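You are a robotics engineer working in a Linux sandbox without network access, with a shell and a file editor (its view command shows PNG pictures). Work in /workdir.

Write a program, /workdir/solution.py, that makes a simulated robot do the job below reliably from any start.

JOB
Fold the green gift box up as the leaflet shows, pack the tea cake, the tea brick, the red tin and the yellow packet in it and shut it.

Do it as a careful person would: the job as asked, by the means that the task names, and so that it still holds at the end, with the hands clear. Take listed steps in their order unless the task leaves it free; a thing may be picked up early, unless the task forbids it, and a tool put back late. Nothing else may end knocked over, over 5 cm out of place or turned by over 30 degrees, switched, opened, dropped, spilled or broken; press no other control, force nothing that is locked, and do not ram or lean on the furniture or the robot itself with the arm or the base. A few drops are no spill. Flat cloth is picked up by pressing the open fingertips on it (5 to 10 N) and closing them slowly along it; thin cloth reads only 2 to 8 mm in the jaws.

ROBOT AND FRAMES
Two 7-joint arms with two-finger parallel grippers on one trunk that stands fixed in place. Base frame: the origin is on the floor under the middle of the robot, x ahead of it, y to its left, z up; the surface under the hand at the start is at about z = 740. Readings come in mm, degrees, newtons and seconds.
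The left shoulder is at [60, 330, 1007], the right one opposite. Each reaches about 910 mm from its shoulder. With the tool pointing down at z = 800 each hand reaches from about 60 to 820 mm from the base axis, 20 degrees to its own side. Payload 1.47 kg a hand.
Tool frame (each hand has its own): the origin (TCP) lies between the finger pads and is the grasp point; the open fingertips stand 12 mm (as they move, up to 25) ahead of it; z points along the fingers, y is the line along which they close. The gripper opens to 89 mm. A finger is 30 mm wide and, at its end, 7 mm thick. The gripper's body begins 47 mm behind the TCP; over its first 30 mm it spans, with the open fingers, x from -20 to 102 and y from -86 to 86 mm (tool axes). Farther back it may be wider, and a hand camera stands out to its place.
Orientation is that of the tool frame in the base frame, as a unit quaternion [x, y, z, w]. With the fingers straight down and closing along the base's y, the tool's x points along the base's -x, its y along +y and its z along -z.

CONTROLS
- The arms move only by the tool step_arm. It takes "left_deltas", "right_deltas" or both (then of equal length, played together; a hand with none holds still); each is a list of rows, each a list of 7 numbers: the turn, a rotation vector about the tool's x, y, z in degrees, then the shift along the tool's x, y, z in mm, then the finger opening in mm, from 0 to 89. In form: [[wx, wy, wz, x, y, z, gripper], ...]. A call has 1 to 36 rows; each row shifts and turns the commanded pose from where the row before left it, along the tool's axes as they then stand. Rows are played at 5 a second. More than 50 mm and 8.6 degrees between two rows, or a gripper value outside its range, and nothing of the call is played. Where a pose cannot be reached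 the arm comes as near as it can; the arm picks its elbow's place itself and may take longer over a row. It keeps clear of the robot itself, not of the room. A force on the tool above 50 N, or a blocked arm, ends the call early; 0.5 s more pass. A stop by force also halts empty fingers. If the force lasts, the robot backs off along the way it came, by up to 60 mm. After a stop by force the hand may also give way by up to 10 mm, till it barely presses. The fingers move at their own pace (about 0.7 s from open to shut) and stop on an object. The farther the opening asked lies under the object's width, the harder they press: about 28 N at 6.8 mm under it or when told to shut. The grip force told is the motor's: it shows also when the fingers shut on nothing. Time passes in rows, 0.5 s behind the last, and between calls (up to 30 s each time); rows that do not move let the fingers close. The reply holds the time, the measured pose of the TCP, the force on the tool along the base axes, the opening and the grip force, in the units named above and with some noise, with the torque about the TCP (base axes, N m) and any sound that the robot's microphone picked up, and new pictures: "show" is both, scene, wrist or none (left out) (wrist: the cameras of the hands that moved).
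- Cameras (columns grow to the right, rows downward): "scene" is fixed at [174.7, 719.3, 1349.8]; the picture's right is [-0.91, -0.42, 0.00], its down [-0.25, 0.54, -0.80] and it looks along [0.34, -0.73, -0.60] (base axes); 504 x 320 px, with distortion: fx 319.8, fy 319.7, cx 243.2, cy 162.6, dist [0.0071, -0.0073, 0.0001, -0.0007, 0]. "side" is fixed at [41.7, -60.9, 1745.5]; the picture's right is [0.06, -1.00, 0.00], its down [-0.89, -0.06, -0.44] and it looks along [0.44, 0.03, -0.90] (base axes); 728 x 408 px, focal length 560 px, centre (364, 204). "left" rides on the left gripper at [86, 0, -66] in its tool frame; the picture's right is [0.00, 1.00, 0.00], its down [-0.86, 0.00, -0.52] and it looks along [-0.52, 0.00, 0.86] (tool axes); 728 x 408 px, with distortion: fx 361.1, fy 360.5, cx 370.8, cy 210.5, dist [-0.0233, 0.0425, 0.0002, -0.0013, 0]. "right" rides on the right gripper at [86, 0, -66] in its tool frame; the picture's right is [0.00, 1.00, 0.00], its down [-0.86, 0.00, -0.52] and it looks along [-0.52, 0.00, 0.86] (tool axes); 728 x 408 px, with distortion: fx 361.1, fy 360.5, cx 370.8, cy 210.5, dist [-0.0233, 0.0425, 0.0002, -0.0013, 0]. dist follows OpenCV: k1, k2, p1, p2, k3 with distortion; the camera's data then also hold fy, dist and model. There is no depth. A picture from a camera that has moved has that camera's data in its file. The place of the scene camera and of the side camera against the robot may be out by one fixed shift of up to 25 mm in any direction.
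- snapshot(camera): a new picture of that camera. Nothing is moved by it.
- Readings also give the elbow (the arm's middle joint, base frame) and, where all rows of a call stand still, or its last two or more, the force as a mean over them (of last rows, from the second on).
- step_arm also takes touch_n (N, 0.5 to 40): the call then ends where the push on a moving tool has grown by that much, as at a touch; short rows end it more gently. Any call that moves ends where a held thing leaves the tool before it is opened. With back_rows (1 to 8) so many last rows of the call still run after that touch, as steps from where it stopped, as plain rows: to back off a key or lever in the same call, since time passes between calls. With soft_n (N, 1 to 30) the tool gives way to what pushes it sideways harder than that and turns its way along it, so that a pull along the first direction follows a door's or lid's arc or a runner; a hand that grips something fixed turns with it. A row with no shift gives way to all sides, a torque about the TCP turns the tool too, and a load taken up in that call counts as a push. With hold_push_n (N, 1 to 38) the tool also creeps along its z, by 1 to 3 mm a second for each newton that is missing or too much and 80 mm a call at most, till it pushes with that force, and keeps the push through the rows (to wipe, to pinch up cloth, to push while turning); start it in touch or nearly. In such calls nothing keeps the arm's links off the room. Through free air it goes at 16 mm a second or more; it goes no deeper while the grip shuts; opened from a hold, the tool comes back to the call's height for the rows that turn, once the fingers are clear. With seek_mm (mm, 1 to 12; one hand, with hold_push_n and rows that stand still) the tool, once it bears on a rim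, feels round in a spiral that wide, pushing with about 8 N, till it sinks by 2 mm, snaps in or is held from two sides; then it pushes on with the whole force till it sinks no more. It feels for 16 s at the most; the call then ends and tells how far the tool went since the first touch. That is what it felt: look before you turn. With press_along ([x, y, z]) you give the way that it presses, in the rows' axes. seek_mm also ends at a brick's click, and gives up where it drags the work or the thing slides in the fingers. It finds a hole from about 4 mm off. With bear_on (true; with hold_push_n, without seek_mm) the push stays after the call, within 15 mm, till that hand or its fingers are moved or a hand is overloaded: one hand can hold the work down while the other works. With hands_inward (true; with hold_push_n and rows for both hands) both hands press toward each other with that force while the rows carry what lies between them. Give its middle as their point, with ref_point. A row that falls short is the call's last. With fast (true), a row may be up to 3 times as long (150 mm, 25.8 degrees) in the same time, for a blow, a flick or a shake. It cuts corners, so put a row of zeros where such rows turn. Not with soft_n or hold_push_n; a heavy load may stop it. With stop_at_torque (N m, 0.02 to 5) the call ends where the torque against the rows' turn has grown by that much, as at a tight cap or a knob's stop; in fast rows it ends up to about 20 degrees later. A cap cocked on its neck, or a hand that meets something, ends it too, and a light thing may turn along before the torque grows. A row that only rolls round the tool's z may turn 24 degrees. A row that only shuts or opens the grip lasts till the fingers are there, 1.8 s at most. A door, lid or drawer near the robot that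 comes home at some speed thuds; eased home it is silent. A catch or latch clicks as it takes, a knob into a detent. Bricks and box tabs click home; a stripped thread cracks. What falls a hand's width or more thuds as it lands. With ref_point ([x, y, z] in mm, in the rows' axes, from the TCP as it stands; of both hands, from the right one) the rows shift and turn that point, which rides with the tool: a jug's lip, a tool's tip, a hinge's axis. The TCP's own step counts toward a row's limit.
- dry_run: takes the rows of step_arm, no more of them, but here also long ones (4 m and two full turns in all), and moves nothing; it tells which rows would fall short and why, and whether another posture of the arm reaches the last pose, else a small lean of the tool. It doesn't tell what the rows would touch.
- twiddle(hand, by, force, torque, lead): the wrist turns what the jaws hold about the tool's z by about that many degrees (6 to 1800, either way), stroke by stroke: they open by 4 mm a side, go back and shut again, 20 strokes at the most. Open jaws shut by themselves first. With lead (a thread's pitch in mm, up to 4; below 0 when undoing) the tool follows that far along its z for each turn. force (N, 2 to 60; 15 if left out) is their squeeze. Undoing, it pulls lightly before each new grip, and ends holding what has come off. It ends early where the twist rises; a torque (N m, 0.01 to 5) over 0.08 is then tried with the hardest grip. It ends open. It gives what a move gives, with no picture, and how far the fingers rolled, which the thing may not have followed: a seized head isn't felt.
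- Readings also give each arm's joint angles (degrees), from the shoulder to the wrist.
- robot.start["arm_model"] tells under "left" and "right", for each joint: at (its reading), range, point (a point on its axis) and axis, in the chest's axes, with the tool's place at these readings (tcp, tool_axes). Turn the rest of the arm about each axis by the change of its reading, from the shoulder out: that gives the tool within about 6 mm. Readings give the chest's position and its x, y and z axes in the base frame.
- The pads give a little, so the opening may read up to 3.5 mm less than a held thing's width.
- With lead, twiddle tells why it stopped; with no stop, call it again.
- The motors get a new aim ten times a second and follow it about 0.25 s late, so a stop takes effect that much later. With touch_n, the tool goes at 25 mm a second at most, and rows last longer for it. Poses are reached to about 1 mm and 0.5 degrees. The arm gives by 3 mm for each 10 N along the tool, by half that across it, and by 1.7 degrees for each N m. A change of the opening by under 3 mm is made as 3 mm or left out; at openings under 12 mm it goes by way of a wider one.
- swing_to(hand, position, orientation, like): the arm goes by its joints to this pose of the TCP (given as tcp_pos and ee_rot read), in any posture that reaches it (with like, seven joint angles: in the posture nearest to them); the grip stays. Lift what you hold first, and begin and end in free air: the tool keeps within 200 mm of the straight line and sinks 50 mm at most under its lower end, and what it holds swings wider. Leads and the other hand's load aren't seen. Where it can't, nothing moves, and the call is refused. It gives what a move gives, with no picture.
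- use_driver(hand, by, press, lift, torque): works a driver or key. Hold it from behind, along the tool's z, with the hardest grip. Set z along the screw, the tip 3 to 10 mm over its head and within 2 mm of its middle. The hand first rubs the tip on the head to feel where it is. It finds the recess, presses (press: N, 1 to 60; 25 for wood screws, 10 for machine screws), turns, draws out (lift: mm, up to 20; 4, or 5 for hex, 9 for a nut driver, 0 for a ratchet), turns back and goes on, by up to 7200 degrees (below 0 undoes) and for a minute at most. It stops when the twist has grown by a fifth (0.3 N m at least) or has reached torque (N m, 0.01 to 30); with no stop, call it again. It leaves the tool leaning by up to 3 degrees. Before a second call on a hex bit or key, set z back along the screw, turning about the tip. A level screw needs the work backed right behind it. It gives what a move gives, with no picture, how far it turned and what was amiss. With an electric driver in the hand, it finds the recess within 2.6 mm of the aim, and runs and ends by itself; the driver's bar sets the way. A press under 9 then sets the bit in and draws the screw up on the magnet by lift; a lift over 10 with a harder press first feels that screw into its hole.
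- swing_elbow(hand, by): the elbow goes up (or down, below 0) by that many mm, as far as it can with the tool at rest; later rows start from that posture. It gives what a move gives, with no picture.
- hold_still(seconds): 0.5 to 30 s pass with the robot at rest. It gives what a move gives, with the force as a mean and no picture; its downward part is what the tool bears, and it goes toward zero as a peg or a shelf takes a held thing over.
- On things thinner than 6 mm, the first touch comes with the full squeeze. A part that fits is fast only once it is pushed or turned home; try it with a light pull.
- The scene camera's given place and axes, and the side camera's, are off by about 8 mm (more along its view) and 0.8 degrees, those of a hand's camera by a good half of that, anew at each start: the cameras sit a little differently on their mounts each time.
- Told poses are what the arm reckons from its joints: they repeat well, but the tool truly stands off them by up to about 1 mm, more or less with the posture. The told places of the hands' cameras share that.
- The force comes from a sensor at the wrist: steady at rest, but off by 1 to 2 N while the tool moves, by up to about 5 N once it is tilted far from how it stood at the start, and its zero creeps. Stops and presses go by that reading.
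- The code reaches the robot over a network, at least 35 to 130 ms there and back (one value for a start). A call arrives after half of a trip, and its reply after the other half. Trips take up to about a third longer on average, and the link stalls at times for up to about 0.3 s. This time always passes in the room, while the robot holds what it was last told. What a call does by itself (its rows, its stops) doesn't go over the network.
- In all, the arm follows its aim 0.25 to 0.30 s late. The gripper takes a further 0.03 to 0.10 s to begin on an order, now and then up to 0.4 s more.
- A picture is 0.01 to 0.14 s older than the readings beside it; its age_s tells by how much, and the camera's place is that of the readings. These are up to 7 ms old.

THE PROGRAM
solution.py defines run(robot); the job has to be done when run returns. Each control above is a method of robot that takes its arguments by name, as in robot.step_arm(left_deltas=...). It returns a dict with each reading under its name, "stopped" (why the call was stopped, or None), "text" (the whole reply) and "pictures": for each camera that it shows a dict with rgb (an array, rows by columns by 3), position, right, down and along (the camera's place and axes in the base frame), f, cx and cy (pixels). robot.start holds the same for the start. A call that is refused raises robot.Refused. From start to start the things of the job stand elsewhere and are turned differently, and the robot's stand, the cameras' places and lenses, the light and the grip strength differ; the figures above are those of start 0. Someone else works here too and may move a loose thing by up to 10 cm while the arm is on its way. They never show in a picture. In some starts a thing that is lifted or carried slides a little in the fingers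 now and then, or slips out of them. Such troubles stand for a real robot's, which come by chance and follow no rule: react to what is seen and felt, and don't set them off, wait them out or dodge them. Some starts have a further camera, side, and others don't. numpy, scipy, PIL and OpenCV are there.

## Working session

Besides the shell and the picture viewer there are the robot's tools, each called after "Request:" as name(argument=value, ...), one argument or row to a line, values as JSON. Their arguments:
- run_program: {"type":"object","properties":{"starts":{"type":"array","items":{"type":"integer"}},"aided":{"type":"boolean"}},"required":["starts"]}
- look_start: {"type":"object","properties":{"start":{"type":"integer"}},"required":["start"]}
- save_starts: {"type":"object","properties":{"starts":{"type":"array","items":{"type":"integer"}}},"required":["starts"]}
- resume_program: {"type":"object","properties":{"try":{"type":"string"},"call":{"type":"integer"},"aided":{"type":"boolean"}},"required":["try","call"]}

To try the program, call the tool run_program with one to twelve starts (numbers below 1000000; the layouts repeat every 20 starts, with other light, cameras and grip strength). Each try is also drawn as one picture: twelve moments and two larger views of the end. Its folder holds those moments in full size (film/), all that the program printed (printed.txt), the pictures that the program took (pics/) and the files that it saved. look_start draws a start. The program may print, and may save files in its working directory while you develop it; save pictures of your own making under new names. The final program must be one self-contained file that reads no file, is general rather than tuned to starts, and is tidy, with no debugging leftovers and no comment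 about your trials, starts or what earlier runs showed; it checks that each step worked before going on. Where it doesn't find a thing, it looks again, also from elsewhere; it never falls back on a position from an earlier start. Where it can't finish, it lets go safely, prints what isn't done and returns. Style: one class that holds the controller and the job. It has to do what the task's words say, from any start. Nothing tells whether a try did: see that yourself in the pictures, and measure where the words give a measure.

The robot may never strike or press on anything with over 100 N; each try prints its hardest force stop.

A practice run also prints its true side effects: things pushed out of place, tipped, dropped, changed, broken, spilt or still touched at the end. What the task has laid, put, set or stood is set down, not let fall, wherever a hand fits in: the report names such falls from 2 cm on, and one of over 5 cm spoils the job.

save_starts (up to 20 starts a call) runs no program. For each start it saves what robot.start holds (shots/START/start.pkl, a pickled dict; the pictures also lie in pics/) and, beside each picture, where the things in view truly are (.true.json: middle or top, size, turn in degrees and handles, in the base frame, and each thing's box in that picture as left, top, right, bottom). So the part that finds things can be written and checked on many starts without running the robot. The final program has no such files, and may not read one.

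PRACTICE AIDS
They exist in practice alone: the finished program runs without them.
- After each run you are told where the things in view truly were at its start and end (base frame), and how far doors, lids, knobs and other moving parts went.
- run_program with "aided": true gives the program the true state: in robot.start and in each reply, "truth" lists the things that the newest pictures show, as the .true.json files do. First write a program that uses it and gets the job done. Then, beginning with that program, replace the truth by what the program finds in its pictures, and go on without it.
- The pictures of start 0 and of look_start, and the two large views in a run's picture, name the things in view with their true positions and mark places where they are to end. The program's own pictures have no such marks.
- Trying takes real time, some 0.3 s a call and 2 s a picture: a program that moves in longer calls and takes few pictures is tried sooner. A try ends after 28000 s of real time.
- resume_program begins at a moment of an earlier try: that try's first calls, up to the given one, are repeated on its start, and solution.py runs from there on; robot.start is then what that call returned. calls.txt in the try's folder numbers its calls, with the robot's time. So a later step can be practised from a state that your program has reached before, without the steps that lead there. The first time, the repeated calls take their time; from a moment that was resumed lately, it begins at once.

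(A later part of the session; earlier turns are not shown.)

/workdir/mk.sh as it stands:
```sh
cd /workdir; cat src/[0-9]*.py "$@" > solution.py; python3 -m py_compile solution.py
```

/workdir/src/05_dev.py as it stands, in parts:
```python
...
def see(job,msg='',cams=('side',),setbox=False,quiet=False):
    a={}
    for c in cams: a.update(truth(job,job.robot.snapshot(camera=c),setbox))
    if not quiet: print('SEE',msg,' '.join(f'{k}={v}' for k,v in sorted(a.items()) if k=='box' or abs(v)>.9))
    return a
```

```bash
                self.note_leaflet(sights)
                return sights
        raise Failure("the box can't be made out")

    def confirm(self, hand):
        """Makes sure, from where a hand hovers, that the box still stands where it was seen."""
        sights = [self.sight(hand)]
        values = self.fitted(sights, self.belief(), {"x": 2, "y": 2, "yaw": 1}, (8, 4, 2))
        self.compare_truth("hover", sights, values) #D
        near = [*self.pose(hand).tip[:2], 0]
        shift = np.linalg.norm((turn(Z, values["yaw"]) @ near)[:2] + [values["x"], values["y"]] - self.to_base(near)[:2])
        if shift > 6 or self.misfit(sights, values) > 0.08:
            raise Failure("the box has moved")

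    def spot_tea(self, tea, sights, middle=(600, 0), extent=(450, 700), grain=2.0):
        """Looks for a tea on the table or in the box and notes where it is; tells whether it was seen."""
        boxed = np.abs(self.to_box([*middle, 0])[:2]).max() < 85 and max(extent) < 100
        colour, pattern, least = (ink, brick_pattern, 0.22) if tea.colour is woodness and not boxed else (tea.colour, rim_pattern(tea), 0.4)
        headings = np.arange(0, 360 if colour is ink else tea.symmetry or 1, 4 * grain)
        seen = self.search(sights, colour, pattern, 48, tea.height + CARD * boxed, headings, middle, extent, grain)
        self.compare_tea(tea, seen) #D
        if seen.score > least:
            self.teas[tea.name] = seen
        return seen.score > least

    def find_tea(self, tea):
        """Looks all over the table for a tea."""
        for x, y in OVERVIEWS:
            if self.spot_tea(tea, self.overview(x, y)):
                return
        raise Failure(f"the {tea.name} was not found")
E
cat >> src/12_model.py <<'E'

OVERVIEWS = [(420, 270), (600, 380), (330, 440)]
PLACE_DOUBT = {"x": 100, "y": 100, "yaw": 20}
MOUNT_DOUBT = dict(enumerate([5, 5, 7, 0.5, 0.5, 0.5]))
E
cat > src/28_hold.py <<'E'

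    # ---- holding and sliding the box

    @staticmethod
    def pressing(spot, away, lean, lift=0.0):
        """Open fingertips on the card at a spot, or so high over it, with the hand leaning one way."""
        return Pose(spot + (15 * sind(lean) + lift) * Z, aim(-cosd(lean) * Z - sind(lean) * away, away), 60)

    def stand_over(self, spot):
        """Brings the handier hand to 30 mm over a spot."""
        ways = [[self.pressing(spot, turn(Z, -self.yaw) @ -X, lean, lift) for lift in (30, -10)] for lean in (0, 12, 24)]
        plan, _ = self.best_plan(ways, handicap=4)
        return self.travel(plan), plan.start

    def press(self, hand, down, force):
        """Sets a hovering hand on the card and pushes with a force (box frame)."""
        self.move(hand, [down._replace(tip=down.tip + 8 * Z)], step=25)
        self.move(hand, [down._replace(tip=down.tip + lift) for lift in (3 * Z, self.give(hand, force))], step=4)
        self.rep('press', [hand], []) #D
        if self.state["stopped"] or self.force(hand)[2] < -0.4 * force[2]:
            raise Failure("the box is not under the hand as it should be")

    def hold_down(self, choices, force, push):
        """One hand presses the card to the table while the other goes to its work; gives that hand and its way's label.

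        A choice holds a spot to press on, the way that the hand may lean and the other hand's ways.
        The pressing hand also braces against a push.
        """
        (holder, worker), (down, label) = self.best_pair([
            ([(self.pressing(spot, away, lean), [self.pressing(spot, away, lean, lift) for lift in (70, 0)]) for lean in (15, 30, 0)], ways)
            for spot, away, ways in choices])
        self.confirm(self.travel(holder))
        self.press(holder.hand, down, -force * Z - push / 2)
        self.confirm(self.travel(worker, alone=False))
        return worker.hand, label

    def let_go(self, hand):
        now = self.pose(hand, aimed=False)
        self.move(hand, [now, Pose(now.tip + 70 * Z, now.axes, min(now.gap + 4, 89))], step=25)

    def slid(self, points, slide, share=1.0):
        """Where points of the box come to (base frame) when it is slid by x and y and turned about its middle."""
        middle = self.to_base([0, 68, 0])
        return (self.to_base(points) - middle) @ turn(Z, share * slide[2]).T + middle + share * np.array([*slide[:2], 0])

    def best_slide(self):
        """The least slide that brings every flap within easy reach and clear of the leaflet, with the box on the table."""
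        edges = np.array([flap.crease + flap.length * flap.out for flap in (*SIDES, *WINGS, TUCK, INNER)] + [(x, y, 0) for x in (-125, 125) for y in (-115, 115)])
        body = np.array([(x, y, 0) for x in (-85, 85) for y in (-85, 240)])
        shoulders = np.array([self.chain[hand]["points"][0, :2] for hand in HANDS])

        def cost(slide):
            points = self.slid(edges, slide)
            reach = np.linalg.norm(points[:, None, :2] - shoulders, axis=2).min(axis=1)
            faults = [reach.max() - 665, 300 - reach.min(), 235 - points[:, 0].min(), 55 - self.from_leaflet(points).min(),
                      3 * (abs(wrap(self.yaw + slide[2], 180)) - 28), 2 * (self.table_edge + 15 - self.slid(body, slide)[:, 0].min())]
            return 10 * np.maximum(faults, 0).sum() + np.hypot(*slide[:2]) + 4 * abs(slide[2])

        return min(product(range(-210, 100, 15), range(-60, 61, 30), range(-30, 31, 5)), key=cost)

    def slide_box(self, slide):
        """Slides the flat blank under both hands."""
        toward = turn(Z, -self.yaw) @ -X

        def way(y, lean):
            down = self.pressing(np.array([0, y, CARD]) + 25 * toward, toward, lean)
            return [down._replace(tip=down.tip + 70 * Z)] + [Pose(self.to_box(self.slid(down.tip, slide, share)), turn(Z, share * slide[2]) @ down.axes, down.gap)
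                                                            for share in np.linspace(0, 1, 5)]

        plans, ways = self.best_pair([[[(way(y, lean),) * 2 for lean in (0, 12, 24)] for y in (-20, 205)]])
        for plan, way in zip(plans, ways):
            self.confirm(self.travel(plan, alone=plan is plans[0]))
            self.press(plan.hand, way[1], -12 * Z)
        self.move_both({plan.hand: [pose._replace(tip=pose.tip + self.give(plan.hand, -12 * Z)) for pose in way[2:]]
                        for plan, way in zip(plans, ways)}, step=8, swing=2)
        for hand in HANDS:
            self.let_go(hand)
        origin = self.slid(np.zeros(3), slide)
        self.expect({"x": origin[0], "y": origin[1], "yaw": self.yaw + slide[2]})

    def make_room(self):
        """Sets teas aside that lie in the way of the blank or of the fingers, and slides the blank to where it can be folded."""
        slide = self.best_slide()
        log("slide", slide) #D
        swept = np.vstack([self.slid(self.corners, slide, share) for share in np.linspace(0, 1, 8)])[:, :2]
        fingers = self.slid(np.array([flap.crease + (flap.length + 14) * flap.out + along * np.cross(flap.out, Z)
                                      for flap in (*SIDES, *WINGS, TUCK, INNER) for along in (-25, 0, 25)]), slide)[:, :2]

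        def room(spots):
            return np.minimum(cdist(spots, swept).min(axis=1) - 44, cdist(spots, fingers).min(axis=1) - 56)

        for tea in TEAS:
            if tea.name in self.teas and room([self.teas[tea.name].spot])[0] < 0:
                spots = self.teas[tea.name].spot + np.array(list(product(range(-200, 201, 10), repeat=2)))
                others = [seen.spot for name, seen in self.teas.items() if name != tea.name] + [self.box_middle()]
                spare = np.min([room(spots) - 30, cdist(spots, others).min(axis=1) - 105, spots[:, 0] - self.table_edge - 70, 560 - np.abs(spots[:, 1]),
                                self.from_leaflet(np.c_[spots, np.full(len(spots), self.table)]) - 110], axis=0)
                aside = spots[np.argmin(cdist(spots, [self.teas[tea.name].spot])[:, 0] - 10 * np.minimum(spare, 0))]
                self.carry(tea, self.to_box([*aside, self.table]), 30, None)
        if any(slide):
            self.slide_box(slide)
E
python3 - <<'E'
s=open('/workdir/src/00_head.py').read()
s=s.replace('from scipy.optimize import least_squares\n','from scipy.spatial.distance import cdist\n')
open('/workdir/src/00_head.py','w').write(s)
s=open('/workdir/src/30_fold.py').read()
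i=s.index('    def bend_up'); j=s.index('    @staticmethod\n    def ear_way')
s=s[:i]+'''    def raise_flap(self, flap):
        """Holds the box down with one hand, while the other raises a flap from the table and creases it."""
        def ways(offset):
            shifted = flap._replace(crease=flap.crease + offset)
            return [((shifted, lean), self.outline(shifted, lean)) for lean in (16, 5, 27)]

        middle, along = np.array([*flap.crease[:2], CARD]), np.cross(flap.out, Z)
        hand, (flap, lean) = self.hold_down([(middle - 113 * flap.out, -flap.out, ways(0))] + [
            (middle - 98 * flap.out + 44 * way, way, ways(-24 * way)) for way in (along, -along)], 38, -18 * flap.out)
        (lift, bend), angle = self.strokes(flap, lean), self.folds[flap.name]
        gap = lift[0][2]
        if angle < 14:
            self.move(hand, [self.at_edge(flap, 0, 6, gap, 0, 7 * flap.out + up * Z) for up in (4, 4, -1.5, -1.5)])
            self.move(hand, [self.at_edge(flap, 0, 6, gap, 0, -1.5 * Z), self.on_edge(hand, flap, 0, 6, gap, 0, 16, -5)], step=4)
            self.rep('preload', [hand], [flap.name]) #D
            self.move(hand, [self.on_edge(hand, flap, *step) for step in lift], step=4, swing=4)
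            self.rep('first', [hand], [flap.name]) #D
            self.move(hand, [self.on_edge(hand, flap, 30, 8, gap + 4, 0, 3, 0), self.at_edge(flap, 20, 6, gap + 4, 0, 12 * flap.out)], step=8)
        else:
            self.move(hand, [self.at_edge(flap, *bend[0][:4], 10 * flap.out + 45 * Z)])
        self.move(hand, [self.at_edge(flap, *bend[0][:4], 10 * flap.out)], step=8)
        self.move(hand, [self.on_edge(hand, flap, *step) for step in bend], step=6, swing=4)
        self.rep('second', [hand], [flap.name]) #D
        self.state = self.robot.hold_still(seconds=25)
        self.move(hand, [self.at_edge(flap, *step[:4]) for step in bend[:4:-1]] + [self.at_edge(flap, 66, 8, 30, 10, up * Z) for up in (0, 40)], step=12)
        self.let_go(OTHER[hand])
        self.expect({flap.name: 80})

'''+s[j:]
s=s.replace('def ear_way(side, end, wall):','def ear_way(side, end, wall, overfold):').replace('np.linspace(0, 152, 10)','np.linspace(0, overfold, 10)')
i=s.index('    def fold_ears'); j=s.index('    @staticmethod\n    def rolling')
s=s[:i]+'''    def fold_ears(self, end):
        """Turns in the two ears at the front (-1) or the back (1), as far as they aren't yet."""
        ears = {f"{name} {'back' if end > 0 else 'front'} ear": (side, self.folds[name + " side"]) for name, side in (("right", 1), ("left", -1))}
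        overfold = 147 if end > 0 else 138
        ways = {name: self.ear_way(side, end, wall, overfold + 8 * (self.folds[name] > 45)) for name, (side, wall) in ears.items()
                if self.folds[name] < LEAST_FOLD[name]}
        hand, _ = self.hold_down([(np.array([0, -105 * end, CARD]), -end * Y, [(None, sum(ways.values(), []))])], 25, 0 * Y)
        for name, way in ways.items():
            self.move(hand, way[:2])
            self.move(hand, way[2:-3], step=12)
            self.rep('over', [hand], [name]) #D
            self.state = self.robot.hold_still(seconds=6)
            self.move(hand, way[-3:], step=20)
            self.expect({name: 90})
        self.let_go(OTHER[hand])

'''+s[j:]
i=s.index('        hand, _ = self.hold_down(np.array([0, 45')
s=s[:i]+'''        hand, _ = self.hold_down([(np.array([0, 45, CARD]), Y, [(None, outline)])], 35, 18 * Y)
        names = ['front', 'top', 'inner'] #D
        self.move(hand, [self.at_edge(INNER, 0, 6, gap, 0, -7 * Y + up * Z) for up in (4, 4, -1.5, -1.5)])
        self.move(hand, [self.at_edge(INNER, 0, 6, gap, 0, -1.5 * Z), self.on_edge(hand, INNER, 0, 6, gap, 0, 16, -5)], step=4)
        self.rep('preload', [hand], names) #D
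        self.move(hand, [self.on_edge(hand, INNER, *step) for step in lift], step=3, swing=4)
        self.rep('first', [hand], names) #D
        self.move(hand, [self.on_edge(hand, INNER, 40, 14, gap, 0, 3, 0), self.at_edge(INNER, 25, 10, gap, 0, -14 * Y), bend[0]], step=10)
        self.move(hand, bend[1:], step=8)
        self.rep('second', [hand], names) #D
        outside = push[0]._replace(tip=push[0].tip - 25 * Y - 8 * Z)
        self.move(hand, [bend[-2], bend[-2]._replace(tip=bend[-2].tip + 40 * Z - 15 * Y), outside._replace(tip=outside.tip + 70 * Z), outside], step=25)
        self.rep('outside', [hand], names) #D
        self.move(hand, push, step=10)
        self.move(hand, roll, step=4)
        self.rep('roll', [hand], names) #D
        self.move(hand, [Pose(np.array([0, -83.1 + max(gap, 10) / 2, 6]), roll[0].axes, gap) for gap in (26, 26, 20, 20, 14, 14, 0, 0, 0, 0)])
        self.rep('clamp', [hand], names) #D
        self.shift(hand, 3 * Z, gap=30)
        self.shift(hand, 70 * Z)
        self.let_go(OTHER[hand])
        self.expect({"front": 90, "top": 80, "inner": 98, "right side": 89, "left side": 89, "right front ear": 90, "left front ear": 90})
'''
open('/workdir/src/30_fold.py','w').write(s)

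s=open('/workdir/src/10_const.py').read()
s+='''# How far each crease has to stay bent for the next steps to work.
LEAST_FOLD = {"right side": 66, "left side": 66, "right back ear": 85, "left back ear": 85, "right front ear": 72, "left front ear": 72,
              "front": 82, "right wing": 72, "left wing": 72, "tuck": 72, "back": 82, "lid": 82}
'''
open('/workdir/src/10_const.py','w').write(s)

s=open('/workdir/src/50_shut.py').read()
i=s.index('    def shut')
s=s[:i]+'''    def shut(self):
        """Swings the lid over; the other hand holds the box by its front wall and guides the tuck flap in behind it."""
        names = ['back', 'lid', 'tuck'] #D
        outside = self.behind_lid(22, 22, 135, clear=22)
        over = [self.behind_lid(*step) for step in ((24, 24, 135), (38, 42, 133), (50, 59, 130), (65, 80, 120), (80, 100, 108), (90, 115, 100),
                                                    (90, 130, 100), (90, 143, 101), (90, 155, 102))]
        (holder, worker), (_, way) = self.best_pair([([(None, [self.shoehorn(22, 0, 70 * Z), self.shoehorn(22)])],
                                                      [(self.wing_way(side),) * 2 for side in (1, -1)])])
        other, hand = holder.hand, worker.hand
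        self.confirm(self.travel(holder))
        self.press(other, self.shoehorn(22), -20 * Z)
        press = self.give(other, -20 * Z)
        self.travel(worker, alone=False)
        self.move(hand, [way[1]] * 2 + [way[2]] * 4, step=25)
        self.rep('pinch', [hand, other], names) #D
        self.move(hand, way[3:8], step=20, carrying=True)
        self.rep('lift', [hand, other], names) #D
        self.move(hand, way[8:], step=25)
        self.rep('free', [hand, other], names) #D
        self.travel(self.best_plan([[outside._replace(tip=outside.tip + 70 * Z + 30 * Y), outside, *over]], [hand])[0], alone=False)
        self.move(hand, [outside], step=30)
        self.move(hand, over, step=15)
        self.rep('push', [hand], names) #D
        tucking = ((157, 12), (160, 4), (164, 0), (168, 0), (172, 0))
        self.move_both({hand: [self.behind_lid(90, lid, 103) for lid, _ in tucking],
                        other: [self.shoehorn(lean, 0, press) for _, lean in tucking]}, step=2, swing=2)
        self.rep('tuck', [hand, other], names) #D
        self.move(other, [self.shoehorn(12, 0, press), self.shoehorn(15, 0, 3 * Z), self.shoehorn(22, 0, 20 * Z - 20 * Y)._replace(gap=40)], step=10)
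        self.move(hand, [self.behind_lid(90, lid, 103) for lid in (176, 180, 182)], step=3)
        self.rep('press', [hand], names) #D
        self.state = self.robot.hold_still(seconds=30)
        self.shift(hand, 40 * Z, step=5)
        self.expect({"back": 90, "lid": 90, "tuck": 88, "right wing": 88, "left wing": 88})
'''
open('/workdir/src/50_shut.py','w').write(s)
E
cat > src/40_pack.py <<'E'

    # ---- packing

    def grasps(self, tea):
        """Upright hand poses, at a tea's foot, that take it by its width; first those that leave the fingers the most room."""
        seen = self.teas[tea.name]
        others = np.array([[*other.spot, self.table] for name, other in self.teas.items() if name != tea.name]).reshape(-1, 3)
        raised = self.corners[self.corners[:, 2] > 2 * CARD]
        found = []
        for roll in np.arange(0, 180, tea.symmetry or 45):
            pose = Pose(self.to_box([*seen.spot, self.table]), aim(-Z, turn(Z, seen.heading + roll - self.yaw) @ X), tea.width + 24)
            fingers = [(pose.tip + side * (pose.gap / 2 + 4) * pose.axes[:, 1])[:2] for side in (1, -1)]
            found.append((min(cdist(fingers, self.to_box(others)[:, :2]).min(initial=99) - 30, cdist(fingers, raised[:, :2]).min(initial=99)), pose))
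        most = max(room for room, _ in found)
        return [pose for room, pose in found if room >= min(most, 22)]

    def carry(self, tea, spot, height, facings):
        """Takes a tea at a height to a spot (box frame) and sets it down, facing one of some ways or as it was."""
        if tea.name not in self.teas:
            self.find_tea(tea)
        grip, ways = tea.width - 5, []
        for taken, facing, lean in product(self.grasps(tea), facings or [None], (0, 20)):
            put = Pose(spot, taken.axes if facing is None else aim(-Z, facing), grip)
            tilt = turn(taken.axes[:, 1], lean * np.sign((turn(Z, self.yaw) @ taken.axes)[0, 0]))
            taken, put = taken._replace(axes=tilt @ taken.axes), put._replace(axes=put.axes @ taken.axes.T @ tilt @ taken.axes)
            depth = 3 + 15 * sind(lean)
            ways.append((lean, [taken._replace(tip=taken.tip + 75 * Z), taken._replace(tip=taken.tip + depth * Z), Pose(taken.tip + (height + depth) * Z, taken.axes, grip),
                                put._replace(tip=spot + (height + depth) * Z), put._replace(tip=spot + depth * Z)]))
        try:
            ways = [way for lean, way in ways if not lean], [way for lean, way in ways if lean]
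            plan, index = self.best_plan(ways[0])
            _, down, up, over, placed = ways[0][index]
        except Failure:
            plan, index = self.best_plan(ways[1])
            _, down, up, over, placed = ways[1][index]
        hand, before = self.travel(plan), self.teas.pop(tea.name)
        if not self.spot_tea(tea, [self.sight(hand)], before.spot, (90, 90), 1):
            raise Failure(f"the {tea.name} is no longer where it was")
        seen = self.teas[tea.name]
        shift = np.append((turn(Z, -self.yaw) @ [*(seen.spot - before.spot), 0])[:2], 0)
        spin = turn(Z, wrap(seen.heading - before.heading, tea.symmetry) if tea.symmetry else 0)
        if np.linalg.norm(shift) > 15:
            raise Failure(f"the {tea.name} has moved")
        down, up = (Pose(pose.tip + shift, spin @ pose.axes, pose.gap) for pose in (down, up))
        self.move(hand, [down._replace(tip=down.tip + 30 * Z)] * 2)
        if not self.move(hand, [down], step=5, touch_n=6):
            raise Failure(f"the fingers met something at the {tea.name}")
        self.move(hand, [down._replace(gap=grip)] * 4)
        self.rep('grip', [hand], []) #D
        del self.teas[tea.name]

        def holding():
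            return abs(self.width(hand) - tea.width + 1) < 3.2

        if not holding():
            self.shift(hand, 0, gap=down.gap)
            raise Failure(f"the {tea.name} is not between the fingers")
        if not self.move(hand, [up, over, over, placed._replace(tip=placed.tip + 14 * Z)], step=30, carrying=True) or not holding():
            raise Failure(f"the {tea.name} slipped out")
        self.move(hand, [placed._replace(tip=placed.tip - 2 * Z)], step=2, touch_n=3, carrying=True)
        self.rep('down', [hand], []) #D
        self.shift(hand, 0, gap=tea.width + 8)
        self.shift(hand, 70 * Z, step=25)
        self.teas[tea.name] = seen._replace(spot=self.to_base(spot)[:2], heading=seen.heading + np.degrees(Rotation.from_matrix(placed.axes @ down.axes.T).as_rotvec()[2]))

    def pack(self, tea):
        self.carry(tea, np.array([*tea.place, CARD]), 70, (Y, -Y))

    def packed(self, tea, sights):
        return self.spot_tea(tea, sights, self.origin, (80, 80), 1.5) and np.linalg.norm(self.to_box([*self.teas[tea.name].spot, 0])[:2] - tea.place) < 14
E
cat > src/60_job.py <<'E'

    # ---- the job

    def insist(self, goal, step, done, creases=()):
        """Does a step and looks at what came of it, till the pictures show that it is done."""
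        for _ in range(4):
            log("==", goal, "t=%.0f" % self.state["time_s"], "cpu=%.0f" % time.process_time()) #D
            try:
                step()
            except Failure as trouble:
                print(f"Trouble: {trouble}.")
                self.back_off()
            if done(self.look(*creases)):
                return
        raise Failure(f"could not {goal}")

    def fold(self, goal, step, creases, others=()):
        self.insist(goal, step, lambda _: all(self.folds[name] >= LEAST_FOLD[name] for name in creases), (*creases, *others))

    def back_off(self):
        for hand in HANDS:
            if self.pose(hand).tip[2] < 150:
                self.let_go(hand)

    def work(self):
        self.survey()
        self.insist("make room", self.make_room, lambda _: np.linalg.norm(self.best_slide()) < 20)
        for flap in SIDES:
            self.fold(f"raise the {flap.name}", lambda: self.raise_flap(flap), [flap.name])
        for end, name in ((1, "back"), (-1, "front")):
            self.fold(f"turn the {name} ears in", lambda: self.fold_ears(end), [f"right {name} ear", f"left {name} ear"])
        self.fold("roll the front wall over", self.fold_front, ["front"], ["top", "inner"])
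        for flap in (*WINGS, TUCK):
            self.fold(f"raise the lid's {flap.name}", lambda: self.raise_flap(flap), [flap.name])
        for tea in TEAS:
            self.insist(f"pack the {tea.name}", lambda: self.pack(tea), lambda sights: self.packed(tea, sights))
        self.fold("shut the lid", self.shut, ["back", "lid"])
E
cat > src/90_dev.py <<'E'

    def rep(self, m, hands, names): #D
        snd = [l for l in self.state.get('text', '').split('\n') if 'sound' in l or 'click' in l.lower() or 'heard' in l] #D
        a = truth(self, self.state) #D
        if names and DEEP: a = see(self, quiet=True) #D
        log(' ', m, *[f"{h[0]} {self.pose(h, False).tip} F{self.force(h)} g{self.width(h)}" for h in hands], *[f"{n}={a[n]:.0f}" for n in names if n in a], *(['box %.0f %.0f %.0f %.0f %.0f' % a['box']] if 'box' in a else []), *snd) #D

    def compare_truth(self, m, sights, v): #D
        a = self.__dict__.get('ang', {}) #D
        b = a.get('box', (self.origin[0], self.origin[1], 0, self.yaw)) #D
        log(' ', m, 'mis %.3f' % self.misfit(sights, v), 'vs truth %.1f %.1f %.1f' % (v['x'] - b[0], v['y'] - b[1], wrap(v['yaw'] - b[3])), 'vs last %.1f %.1f %.1f' % (v['x'] - self.origin[0], v['y'] - self.origin[1], v['yaw'] - self.yaw), #D
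            *[f"{''.join(w[0] for w in n.split()) if ' ' in n else n}={v[n]:.0f}" + (f"/{a[n]:.0f}" if n in a else "") for n in self.folds if m == 'look' and (abs(v[n]) > 1 or abs(a.get(n, 0)) > 2)]) #D

    def compare_tea(self, tea, seen): #D
        t = self.__dict__.get('tr', {}).get(tea.name) #D
        log(' ', tea.name, '%.2f' % seen.score, seen.spot - (t['centre'][:2] if t else 0), round(wrap(seen.heading - (t['yaw'] if t else 0), tea.symmetry)) if tea.symmetry else '') #D
E
python3 - <<'E'
s=open('/workdir/src/05_dev.py').read()
i=s.index("SH={"); j=s.index("def truth")
s=s[:i]+"""DEEP=False
SH={'front wall':'front','wall top':'top','inner wall':'inner','back wall':'back','lid':'lid','lid flap':'tuck','right lid wing':'right wing','left lid wing':'left wing',**{n:n for n in ('right front ear','left front ear','right back ear','left back ear','right side','left side')}}
"""+s[j:]
s=s.replace("if setbox: job.origin,job.yaw=np.array(t['centre'][:2]),t['yaw']","if setbox: job.expect({'x':t['centre'][0],'y':t['centre'][1],'yaw':t['yaw']})")
open('/workdir/src/05_dev.py','w').write(s)
s=open('/workdir/src/24_vision.py').read()
s=s.replace('''        picture = self.robot.snapshot(camera=hand)["pictures"][hand]
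''','''        picture = self.robot.snapshot(camera=hand)["pictures"][hand]
''')
open('/workdir/src/24_vision.py','w').write(s)
E
cat > w/full.py <<'E'

class Tap:
    def __init__(s,r): s.r=r; s.job=None
    def __getattr__(s,n): return getattr(s.r,n)
    def snapshot(s,camera):
        o=s.r.snapshot(camera=camera); truth(s.job,o); return o
def run(robot):
    t=Tap(robot); b=t.job=GiftBoxJob(t); truth(b,robot.start)
    try: b.work()
    except Failure as e: print('FAILED',e)
    log('end t=%.0f cpu=%.0f'%(b.state['time_s'],time.process_time()))
E
sh mk.sh w/full.py; cd w; cat > r1.py <<'E'
import sys; sys.path.insert(0,'/workdir')
import solution as S, fake, time, pickle, numpy as np
from data import things
L=pickle.load(open('leaflets.pkl','rb'))
EDGE=dict(zip(range(20),[225,368,265,260,362,372,225,257,305,345,310,358,300,225,275,346,286,225,298,262]))
out=[]
def log(*a,**k):
    if a[0].startswith('pair'): out.append(a[0][5:]+('(%d,%d,%d;%d%d%d)'%a[1][1:] if a[1] else ''))
    elif a[0]=='plan': out.append('p'+a[2]) if int(a[2])<18 else 0
    elif a[0]=='slide': out.append(str(a[1]).replace(' ',''))
J=S.GiftBoxJob
S.log=log; J.rep=lambda *a:0; S.print=lambda *a,**k:0; J.confirm=lambda *a:0; J.sight=lambda *a:0
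J.force=lambda s,h: np.array([0,0,30.])
def spot(s,tea,*a):
    if tea.name not in s.teas: s.teas[tea.name]=s.known[tea.name]
    return True
J.spot_tea=spot
carry=J.carry
def c2(s,tea,*a):
    s.known=dict(s.teas); w=J.width; J.width=lambda *a: tea.width-1
    if a[-1] is None: out.append(tea.name[-4:]+'>%.0f'%np.linalg.norm(s.to_base(a[0])[:2]-s.teas[tea.name].spot))
    try: carry(s,tea,*a)
    finally: J.width=w
J.carry=c2
def job(i):
    r=fake.Fake(S,i); b=J(r); T=things(f'/workdir/shots/{i}'); t=T['green gift box']; b.expect({'x':t['centre'][0],'y':t['centre'][1],'yaw':t['yaw']}); b.leaflet=S.Match(1,*L[i]); b.table_edge=EDGE[i]
    b.teas={tea.name:S.Match(1,np.array(T[tea.name]['centre'][:2]),T[tea.name]['yaw']) for tea in S.TEAS}
    return r,b
def check(name,r,b):
    steps=[('room',b.make_room),('sides',lambda:[b.raise_flap(f) for f in S.SIDES]),('be',lambda:b.fold_ears(1)),('fe',lambda:b.fold_ears(-1)),('front',b.fold_front),
      ('wings',lambda:[b.raise_flap(f) for f in S.WINGS]),('tuck',lambda:b.raise_flap(S.TUCK)),
      ('pack',lambda:[b.pack(tea) for tea in S.TEAS]),('shut',b.shut)]
    line=[]; t0=time.time()
    for n,f in steps:
        out.clear(); r.issues.clear()
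        for h in S.HANDS: b.view(h,b.box_middle())
        try: f()
        except S.Failure as e: out.append('FAIL')
        o=[x for x in out if not (x[:2].isdigit() and int(x[:2])>=15)]
        if o or r.issues: line.append(n+' '+' '.join(o)+('!%d'%len(r.issues) if r.issues else ''))
    print(name,' | '.join(line),'%.0fs/%.0f'%(time.time()-t0,r.t),flush=True)
if __name__=='__main__':
    for i in map(int,sys.argv[1:]): check(i,*job(i))
E
(python3 r1.py 0 1 2 3 4 5 6 7 8 9 > o1.txt 2>&1 &  python3 r1.py 10 11 12 13 14 15 16 17 18 19 > o2.txt 2>&1; wait); cat o1.txt o2.txt
```

```text
0 room (-15,0,-15) 28s/704
1 room (-15,30,0) 30s/705
2 room (0,0,0) 34s/678
3 room (15,0,0) 32s/702
4 room (-120,0,0)  tin>32 cket>110 36s/743
5 room (-60,0,0) 30s/706
6 room (75,-60,-5) | pack p10 31s/701
7 room (0,0,0) 29s/673
8 room (-60,0,0) cket>71 35s/718
9 room (0,0,0) 33s/680
10 room (-30,0,0) cket>45 28s/717
11 room (-120,0,0) 32s/715
12 room (-45,0,0) cket>50 37s/721
13 room (0,0,0) | fe 14(22,10,71;010) | pack p17 p7 31s/673
14 room (15,0,20) rick>50 | pack !1 32s/718
15 room (-45,0,0) | pack p5 31s/710
16 room (-60,-30,0) rick>50 32s/730
17 room (30,0,0) rick>45 | sides 13(22,16,50;210) | pack p11 34s/707
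18 room (0,0,-5) rick>32 cket>60 36s/738
19 room (-15,0,5) 33s/708
```

```bash
cd /workdir && sed -i "s/^DEEP=False/DEEP=True/; s/for c in cams: a.update(truth(job,job.robot.snapshot(camera=c),setbox))/for c in cams: a.update(truth(job,job.robot.snapshot(camera=c if c in job.robot.start.get('pictures',{}) else 'scene'),setbox))/" src/05_dev.py && sh mk.sh w/full.py
```

```text
(no output)
```

Request:
run_program(
  starts=[44],
  aided=true,
)

```text
start 44: the program ran to its end; ended at 877 s after 356 calls; force stops 0; side effects: none; picture: runs/043_start44/film.png
truly, at the start (base frame, mm): green gift box middle [625.0, -6.0, 741.0], turned -158.0 degrees; tea cake middle [578.0, 425.0, 750.0], turned 32.0 degrees; green gift box inside top [626.0, -7.0, 743.0], turned -158.0 degrees; tea brick middle [617.0, -397.0, 749.0], turned 91.0 degrees; red tin middle [583.0, 236.0, 750.0], turned -89.0 degrees; yellow packet middle [506.0, -266.0, 750.0], turned 138.0 degrees; green gift box right back ear middle [562.0, -143.0, 741.0], turned to 0.0 degrees (shut 90.0, open 0.0); green gift box right lid wing middle [609.0, -236.0, 741.0], turned to 0.0 degrees (shut 90.0, open 0.0); green gift box right side middle [523.0, -46.0, 741.0], turned to 0.0 degrees (shut 90.0, open 0.0); green gift box inner wall middle [567.0, 142.0, 741.0], turned to 0.0 degrees (shut 90.0, open 0.0); green gift box right front ear middle [484.0, 54.0, 741.0], turned to -0.0 degrees (shut 90.0, open 0.0); green gift box wall top middle [577.0, 117.0, 741.0], turned to -0.0 degrees (shut 90.0, open 0.0); green gift box front wall middle [587.0, 92.0, 741.0], turned to -0.0 degrees (shut 90.0, open 0.0); green gift box back wall middle [664.0, -104.0, 741.0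], turned to -0.0 degrees (shut 90.0, open 0.0); green gift box lid middle [701.0, -197.0, 741.0], turned to 0.0 degrees (shut 90.0, open 0.0); green gift box lid flap middle [736.0, -285.0, 741.0], turned to 0.0 degrees (shut 90.0, open 0.0)
truly, at the end (base frame, mm): green gift box middle [573.0, -28.0, 741.0], turned -156.0 degrees; tea cake middle [578.0, 425.0, 750.0], turned 32.0 degrees; green gift box inside top [574.0, -29.0, 743.0], turned -156.0 degrees; tea brick middle [617.0, -397.0, 749.0], turned 91.0 degrees; red tin middle [583.0, 236.0, 750.0], turned -89.0 degrees; yellow packet middle [503.0, -376.0, 750.0], turned 138.0 degrees; green gift box inner wall middle [532.0, 64.0, 812.0], turned to 30.2 degrees (shut 90.0, open 0.0); green gift box wall top middle [530.0, 68.0, 787.0], turned to 9.5 degrees (shut 90.0, open 0.0); green gift box right front ear middle [477.0, 16.0, 775.0], turned to 88.9 degrees (shut 90.0, open 0.0); green gift box front wall middle [535.0, 57.0, 762.0], turned to 62.3 degrees (shut 90.0, open 0.0); green gift box left front ear middle [598.0, 70.0, 771.0], turned to 88.9 degrees (shut 90.0, open 0.0); green gift box right back ear middle [541.0, -132.0, 774.0], turned to 80.5 degrees (shut 90.0, open 0.0); green gift box right side middle [485.0, -67.0, 763.0], turned to 65.5 degrees (shut 90.0, open 0.0); green gift box right lid wing middle [567.0, -259.0, 742.0], turned to 0.4 degrees (shut 90.0, open 0.0); green gift box left side middle [656.0, 10.0, 765.0], turned to 77.9 degrees (shut 90.0, open 0.0); green gift box left back ear middle [664.0, -71.0, 770.0], turned to 92.9 degrees (shut 90.0, open 0.0)
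truly, parts that move: green gift box right back ear turns from 90 (shut) to 0 (open) degrees: 0 at the start, -0.2 to 149.4 on the way, 80.5 at the end; green gift box right lid wing turns from 90 (shut) to 0 (open) degrees: 0 at the start, 0 to 0.6 on the way, 0.4 at the end; green gift box right side turns from 90 (shut) to 0 (open) degrees: 0 at the start, 0 to 130.2 on the way, 65.5 at the end; green gift box inner wall turns from 90 (shut) to 0 (open) degrees: 0 at the start, 0 to 54.5 on the way, 30.2 at the end; green gift box right front ear turns from 90 (shut) to 0 (open) degrees: -0 at the start, -0.4 to 149.4 on the way, 88.9 at the end; green gift box wall top turns from 90 (shut) to 0 (open) degrees: -0 at the start, -0.1 to 21.2 on the way, 9.5 at the end; green gift box front wall turns from 90 (shut) to 0 (open) degrees: -0 at the start, -0.1 to 108.4 on the way, 62.3 at the end; green gift box back wall turns from 90 (shut) to 0 (open) degrees: -0 at the start, -0.1 to 0.8 on the way, 0.1 at the end
op=11 inner=29 box 551 -18 741 -158 0
  outside l [  -0.2 -208.7   33.2] F[-0.4 -0.6  0.2] g45.8 front=60 top=10 inner=27 box 551 -18 741 -158 0
  roll l [ -4.6 -65.9  22.5] F[-0.1 -7.  22.4] g36.8 front=108 top=17 inner=46 box 551 -18 741 -158 0
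  clamp l [ -4.5 -70.   19.8] F[-2.8  2.9 18.5] g33.9 front=108 top=21 inner=50 box 551 -18 741 -158 0
CUT [] stopped in row 1 (left hand): the held thing left the tool; the commanded pose is now the measured one
plan left 23 False 0
plan right 22 False 2
  look mis 0.002 vs truth 3.0 0.2 -0.6 vs last 13.5 -4.9 0.6 front=49/108 top=57/10 inner=87/29 rs=94/64 ls=75/62 rfe=90/89 lfe=96/148 rbe=86/80 lbe=93/93
== roll the front wall over t=758 cpu=98
pair 25 ('right', 22, 23, 37, 0, 1, 0)
  hover mis 0.027 vs truth -1.0 -0.7 -1.6 vs last -4.0 -0.9 -1.0
  press r [ 3.2 43.6  8.7] F[ 4.8  7.1 34. ] g63.3 box 563 -24 741 -157 0
posture left [-10.3   0.3  10.1  -0.1  -3.9  -0.    2.9]
  hover mis 0.004 vs truth -11.0 -5.6 -4.5 vs last -6.0 -2.8 -2.9
  preload l [   2.7 -143.2    4.8] F[ 0.1 -0.4 -0.1] g56.0 front=80 top=10 inner=30 box 563 -24 741 -157 0
  first l [   4.  -129.5   43.9] F[-0.3  0.2  0.1] g56.0 front=73 top=10 inner=29 box 563 -23 741 -157 0
  second l [ -0.7 -84.5  80.2] F[-0.3 -1.  -0.3] g39.5 front=89 top=10 inner=30 box 563 -23 741 -157 0
  outside l [  -0.3 -208.7   33.3] F[-0.4 -0.3 -0.1] g45.8 front=63 top=10 inner=29 box 563 -23 741 -157 0
  roll l [ -4.9 -66.4  23. ] F[ 2.6 -7.1 22.6] g36.0 front=107 top=16 inner=48 box 563 -23 741 -157 0
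  clamp l [ -4.9 -69.6  20.2] F[-2.   4.3 18.2] g33.9 front=107 top=20 inner=52 box 563 -23 741 -157 0
CUT [] stopped in row 1 (left hand): the held thing left the tool; the commanded pose is now the measured one
plan left 23 False 1
plan right 22 False 2
  look mis 0.008 vs truth 1.7 0.1 -0.3 vs last 9.7 -3.1 1.3 front=56/63 top=33/10 inner=120/30 rs=90/66 ls=77/66 rfe=90/89 lfe=90/89 rbe=84/80 lbe=94/93
== roll the front wall over t=832 cpu=108
pair 25 ('right', 22, 23, 37, 0, 1, 0)
  hover mis 0.026 vs truth -3.6 0.8 0.6 vs last -5.3 0.8 0.9
  press r [ 2.6 43.3  8.7] F[ 5.4  5.6 35.2] g64.0 box 573 -28 741 -156 0
  hover mis 0.004 vs truth -11.4 -3.0 -6.6 vs last -6.1 -0.1 -5.3
Trouble: the box has moved.
plan left 23 False 1
plan right 22 False 2
  look mis 0.010 vs truth -5.3 -1.6 1.5 vs last -0.0 0.3 2.8 front=56/62 top=32/10 inner=111/30 rs=81/66 ls=73/78 rfe=90/89 lfe=89/89 rbe=87/80 lbe=92/93
FAILED could not roll the front wall over
end t=877 cpu=118
```

```bash
cd /workdir; cat $(ls -d runs/* | tail -1)/printed.txt | grep -v '^plan' | cut -c1-220
```

```text
calibrate 0.0019 0.0019
  tea cake 0.76 [-4. -1.] 
  tea brick 0.33 [-1. -3.] -3
  red tin 0.49 [1. 4.] 
  yellow packet 0.51 [ 0. -4.] 0
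survey 740.3 346 Match(score=0.8943305611610413, spot=array([842,  24]), heading=6.0) {'left': array([-4.1,  4.1, -0.4, -0.3, -0.3, -0.3]), 'right': array([ 2. , -6.1, 10.1, -0.2, -0.2, -0.1])}
  look mis 0.002 vs truth -0.4 0.2 -0.4 vs last -0.6 0.7 0.0
== make room t=88 cpu=31
slide (-120, 0, 0)
  yellow packet 0.62 [-5.  6.] 0
  grip r [209.8 190.7   2.9] F[-0.3  0.  -0.5] g50.0 box 626 -6 741 -158 0
  down r [254.7 291.4   0.7] F[-0.5  0.2 -0.4] g50.0 box 626 -6 741 -158 0
pair 30 ('left', 24, 24, 81, 0, 0, 0)
  hover mis 0.004 vs truth -1.1 1.5 -0.9 vs last -0.8 1.3 -0.5
  press l [ 23.5 -30.2   2.5] F[ 1.  -1.4 12.1] g61.2 box 626 -6 741 -158 0
  hover mis 0.003 vs truth 3.6 -2.0 -1.2 vs last 4.0 -2.2 -0.8
  press r [ 23.9 196.2   3.2] F[-0.3  0.1 10.7] g60.5 box 626 -6 741 -158 0
CUT [] stopped in row 4 (right hand): the held thing left the tool; the commanded pose is now the measured one
  look mis 0.002 vs truth -0.2 -0.7 -0.1 vs last 24.2 -2.9 -1.7
== raise the right side t=145 cpu=38
pair 26 ('left', 23, 24, 31, 0, 1, 0)
  hover mis 0.002 vs truth -1.4 1.0 -0.0 vs last -1.1 1.7 0.0
  press l [-24.6  -1.2   8.1] F[-3.5 -4.4 37.9] g64.4 box 530 -8 741 -160 0
  hover mis 0.009 vs truth 2.4 -0.2 0.0 vs last 2.6 0.5 0.1
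  preload r [103.7  -0.4   2.8] F[10.  -1.7  2. ] g57.7 right side=0 box 530 -9 741 -160 0
  first r [84.2  1.9 39.9] F[-0.1  0.1  0. ] g59.8 right side=0 box 530 -9 741 -160 0
  second r [51.4  0.1 29.8] F[-0.3  0.4  0.3] g16.8 right side=0 box 530 -9 741 -160 0
  look mis 0.002 vs truth -0.6 -0.6 0.1 vs last -0.3 0.1 0.2
== raise the right side t=226 cpu=44
pair 26 ('left', 23, 24, 31, 0, 1, 0)
  hover mis 0.002 vs truth -0.8 1.3 -0.1 vs last -0.2 1.9 -0.1
  press l [-25.1  -1.5   8.1] F[-2.8 -5.1 38.2] g64.8 box 530 -8 741 -160 0
  hover mis 0.009 vs truth 2.0 0.9 0.0 vs last 2.5 1.4 -0.0
  preload r [103.6   0.1   2.8] F[ 9.7 -0.3  1.2] g57.7 right side=0 box 530 -9 741 -160 0
  first r [83.9  1.4 40. ] F[-0.6  0.3 -0.2] g59.1 right side=4 box 530 -9 741 -160 0
  second r [51.3 -0.2 32.8] F[1.3 0.9 4.1] g17.1 right side=129 box 533 -8 741 -160 0
  look mis 0.002 vs truth -0.8 -0.6 -0.1 vs last 2.8 -0.0 -0.2 rs=77/77
== raise the left side t=308 cpu=50
pair 27 ('right', 24, 24, 31, 0, 1, 0)
  hover mis 0.004 vs truth -1.4 -0.6 -0.1 vs last -0.6 0.0 0.1
  press r [26.1  1.1  9.2] F[ 3.5  0.8 34.9] g64.0 box 533 -8 741 -160 0
  hover mis 0.002 vs truth -1.2 0.6 0.1 vs last -0.4 1.2 0.2
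  preload l [-104.     0.6    2.1] F[-13.9  -0.7   4.5] g58.8 left side=0 box 533 -8 741 -160 0
  first l [-88.5   0.7  37.5] F[-14.6   3.4   6.8] g62.6 left side=43 box 531 -9 741 -160 0
  second l [-53.   -0.6  28.8] F[-5.1 -0.3  1.8] g17.8 left side=134 box 531 -9 741 -160 0
arrived left [0.4 0.9 1.4]
  look mis 0.001 vs truth 1.1 -1.8 -0.4 vs last -0.1 -2.2 -0.2 rs=77/77 ls=81/134
== turn the back ears in t=390 cpu=56
pair 27 ('left', 22, 23, 66, 0, 1, 0)
posture left [-13.9   0.1  13.9   0.4  -2.5  -1.1   1.3]
  hover mis 0.002 vs truth 0.6 2.4 -0.2 vs last -0.4 4.2 0.2
  press l [   1.1 -104.9    9.4] F[ 0.5  0.5 24.5] g62.3 box 531 -9 741 -160 0
  hover mis 0.000 vs truth 0.8 -2.0 -0.2 vs last -0.3 -0.2 0.1
  over r [63.4 52.2 25.6] F[-0.3  0.2  0.4] g0.0 right back ear=149 box 531 -9 742 -160 0
  over r [-63.   52.1  24.4] F[ 0.6 -0.   0.3] g0.0 left back ear=149 box 531 -9 742 -160 0
  look mis 0.001 vs truth 0.0 -1.5 -0.3 vs last -1.0 0.3 0.1 rs=71/71 ls=72/71 rbe=88/87 lbe=85/87
== turn the back ears in t=465 cpu=63
pair 28 ('left', 22, 24, 74, 0, 0, 0)
posture left [-11.5   0.2  11.3   0.2  -3.1  -0.5   1.8]
  hover mis 0.006 vs truth -1.1 2.6 -0.3 vs last -1.2 4.1 -0.0
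  press l [   1.6 -105.3    5.7] F[ 1.6  0.7 21.3] g62.3 box 531 -9 742 -160 0
arrived right [ 0.6 -0.1  1.6]
  hover mis 0.003 vs truth 0.7 -0.8 -0.0 vs last 0.7 0.7 0.2
  over r [-69.5  48.8  25.3] F[ 0.7 -0.2 -0.1] g0.0 left back ear=157 box 531 -9 742 -160 0
  look mis 0.002 vs truth 0.1 -0.3 -0.2 vs last -0.9 1.2 0.1 rs=71/71 ls=67/68 rbe=87/87 lbe=93/157
== turn the front ears in t=522 cpu=70
pair 27 ('right', 22, 22, 71, 0, 1, 0)
  hover mis 0.004 vs truth 0.2 -1.0 -0.4 vs last 0.0 -0.7 -0.2
  press r [  2.3 104.2   9.5] F[ 3.1 -0.3 25.4] g61.9 box 530 -9 741 -160 0
  hover mis 0.004 vs truth 0.6 -0.3 -0.5 vs last 0.5 0.0 -0.4
  over l [ 62.6 -56.9  28.3] F[-0.4 -0.8  0.2] g0.0 right front ear=143 box 530 -9 741 -160 0
  over l [-64.8 -56.7  29. ] F[ 0.2 -0.5 -0.1] g0.0 left front ear=145 box 531 -9 743 -160 1
  look mis 0.002 vs truth 0.2 -0.4 -0.2 vs last 0.1 -0.1 -0.0 rs=68/68 ls=70/70 rfe=84/84 lfe=84/84 rbe=87/86 lbe=93/93
== roll the front wall over t=597 cpu=78
pair 25 ('right', 22, 23, 37, 0, 1, 0)
  hover mis 0.004 vs truth 1.4 -2.1 -0.9 vs last 1.2 -1.7 -0.7
  press r [ 2.8 43.8  8.7] F[ 4.6  6.6 34.1] g63.7 box 536 -7 741 -160 0
arrived left [1.7 0.  0.1]
  hover mis 0.003 vs truth -1.8 -0.7 -0.7 vs last 4.0 1.7 0.5
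  preload l [   0.2 -151.1    2.7] F[ -3.1 -12.7   1.5] g58.1 front=-0 top=1 inner=-0 box 536 -7 741 -159 0
  first l [   0.9 -135.7   46.5] F[ -1.1 -10.3   6.2] g58.1 front=-0 top=19 inner=34 box 536 -7 741 -159 0
  second l [ -0.7 -84.9  82.1] F[ 0.2 -2.9  2.5] g40.2 front=54 top=19 inner=30 box 537 -7 741 -159 0
  outside l [   1.1 -208.9   32.8] F[ 0.2 -0.2  0.8] g45.8 front=22 top=7 inner=14 box 537 -7 741 -159 0
  roll l [ -3.9 -66.   23.7] F[ 2.5 -7.9 23.1] g35.7 front=105 top=19 inner=47 box 537 -6 741 -159 0
  clamp l [ -4.6 -68.8  21.2] F[-1.3  3.5 19.6] g33.9 front=105 top=21 inner=50 box 537 -6 741 -159 0
CUT [] stopped in row 1 (left hand): the held thing left the tool; the commanded pose is now the measured one
  look mis 0.003 vs truth 2.5 0.1 -0.3 vs last 14.3 -12.6 0.9 front=51/105 top=56/10 inner=96/27 rs=91/67 ls=76/67 rfe=90/146 lfe=92/146 rbe=86/82 lbe=94/93
== roll the front wall over t=677 cpu=88
pair 25 ('right', 22, 23, 37, 0, 1, 0)
  hover mis 0.028 vs truth -1.9 1.5 0.5 vs last -4.5 1.4 0.8
  press r [ 2.8 43.8  8.7] F[ 5.7  6.  34.8] g63.7 box 550 -19 741 -158 0
posture left [-11.4   0.5  11.2  -0.2  -3.6  -0.2   2.5]
  hover mis 0.004 vs truth -14.4 -7.2 -2.7 vs last -9.0 -3.3 -1.4
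  preload l [   2.5 -143.6    3.8] F[-0.5 -0.4  0.1] g56.0 front=80 top=10 inner=29 box 550 -18 741 -158 0
  first l [   4.5 -129.8   44. ] F[-0.5 -0.4 -0.2] g56.0 front=74 top=10 inner=27 box 550 -18 741 -158 0
  second l [ -0.3 -84.4  80.1] F[-0.4 -1.3  0.1] g39.5 front=90 top=11 inner=29 box 551 -18 741 -158 0
  outside l [  -0.2 -208.7   33.2] F[-0.4 -0.6  0.2] g45.8 front=60 top=10 inner=27 box 551 -18 741 -158 0
  roll l [ -4.6 -65.9  22.5] F[-0.1 -7.  22.4] g36.8 front=108 top=17 inner=46 box 551 -18 741 -158 0
  clamp l [ -4.5 -70.   19.8] F[-2.8  2.9 18.5] g33.9 front=108 top=21 inner=50 box 551 -18 741 -158 0
CUT [] stopped in row 1 (left hand): the held thing left the tool; the commanded pose is now the measured one
  look mis 0.002 vs truth 3.0 0.2 -0.6 vs last 13.5 -4.9 0.6 front=49/108 top=57/10 inner=87/29 rs=94/64 ls=75/62 rfe=90/89 lfe=96/148 rbe=86/80 lbe=93/93
== roll the front wall over t=758 cpu=98
pair 25 ('right', 22, 23, 37, 0, 1, 0)
  hover mis 0.027 vs truth -1.0 -0.7 -1.6 vs last -4.0 -0.9 -1.0
  press r [ 3.2 43.6  8.7] F[ 4.8  7.1 34. ] g63.3 box 563 -24 741 -157 0
posture left [-10.3   0.3  10.1  -0.1  -3.9  -0.    2.9]
  hover mis 0.004 vs truth -11.0 -5.6 -4.5 vs last -6.0 -2.8 -2.9
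  preload l [   2.7 -143.2    4.8] F[ 0.1 -0.4 -0.1] g56.0 front=80 top=10 inner=30 box 563 -24 741 -157 0
  first l [   4.  -129.5   43.9] F[-0.3  0.2  0.1] g56.0 front=73 top=10 inner=29 box 563 -23 741 -157 0
  second l [ -0.7 -84.5  80.2] F[-0.3 -1.  -0.3] g39.5 front=89 top=10 inner=30 box 563 -23 741 -157 0
  outside l [  -0.3 -208.7   33.3] F[-0.4 -0.3 -0.1] g45.8 front=63 top=10 inner=29 box 563 -23 741 -157 0
  roll l [ -4.9 -66.4  23. ] F[ 2.6 -7.1 22.6] g36.0 front=107 top=16 inner=48 box 563 -23 741 -157 0
  clamp l [ -4.9 -69.6  20.2] F[-2.   4.3 18.2] g33.9 front=107 top=20 inner=52 box 563 -23 741 -157 0
CUT [] stopped in row 1 (left hand): the held thing left the tool; the commanded pose is now the measured one
  look mis 0.008 vs truth 1.7 0.1 -0.3 vs last 9.7 -3.1 1.3 front=56/63 top=33/10 inner=120/30 rs=90/66 ls=77/66 rfe=90/89 lfe=90/89 rbe=84/80 lbe=94/93
== roll the front wall over t=832 cpu=108
pair 25 ('right', 22, 23, 37, 0, 1, 0)
  hover mis 0.026 vs truth -3.6 0.8 0.6 vs last -5.3 0.8 0.9
  press r [ 2.6 43.3  8.7] F[ 5.4  5.6 35.2] g64.0 box 573 -28 741 -156 0
  hover mis 0.004 vs truth -11.4 -3.0 -6.6 vs last -6.1 -0.1 -5.3
Trouble: the box has moved.
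  look mis 0.010 vs truth -5.3 -1.6 1.5 vs last -0.0 0.3 2.8 front=56/62 top=32/10 inner=111/30 rs=81/66 ls=73/78 rfe=90/89 lfe=89/89 rbe=87/80 lbe=92/93
FAILED could not roll the front wall over
end t=877 cpu=118
```

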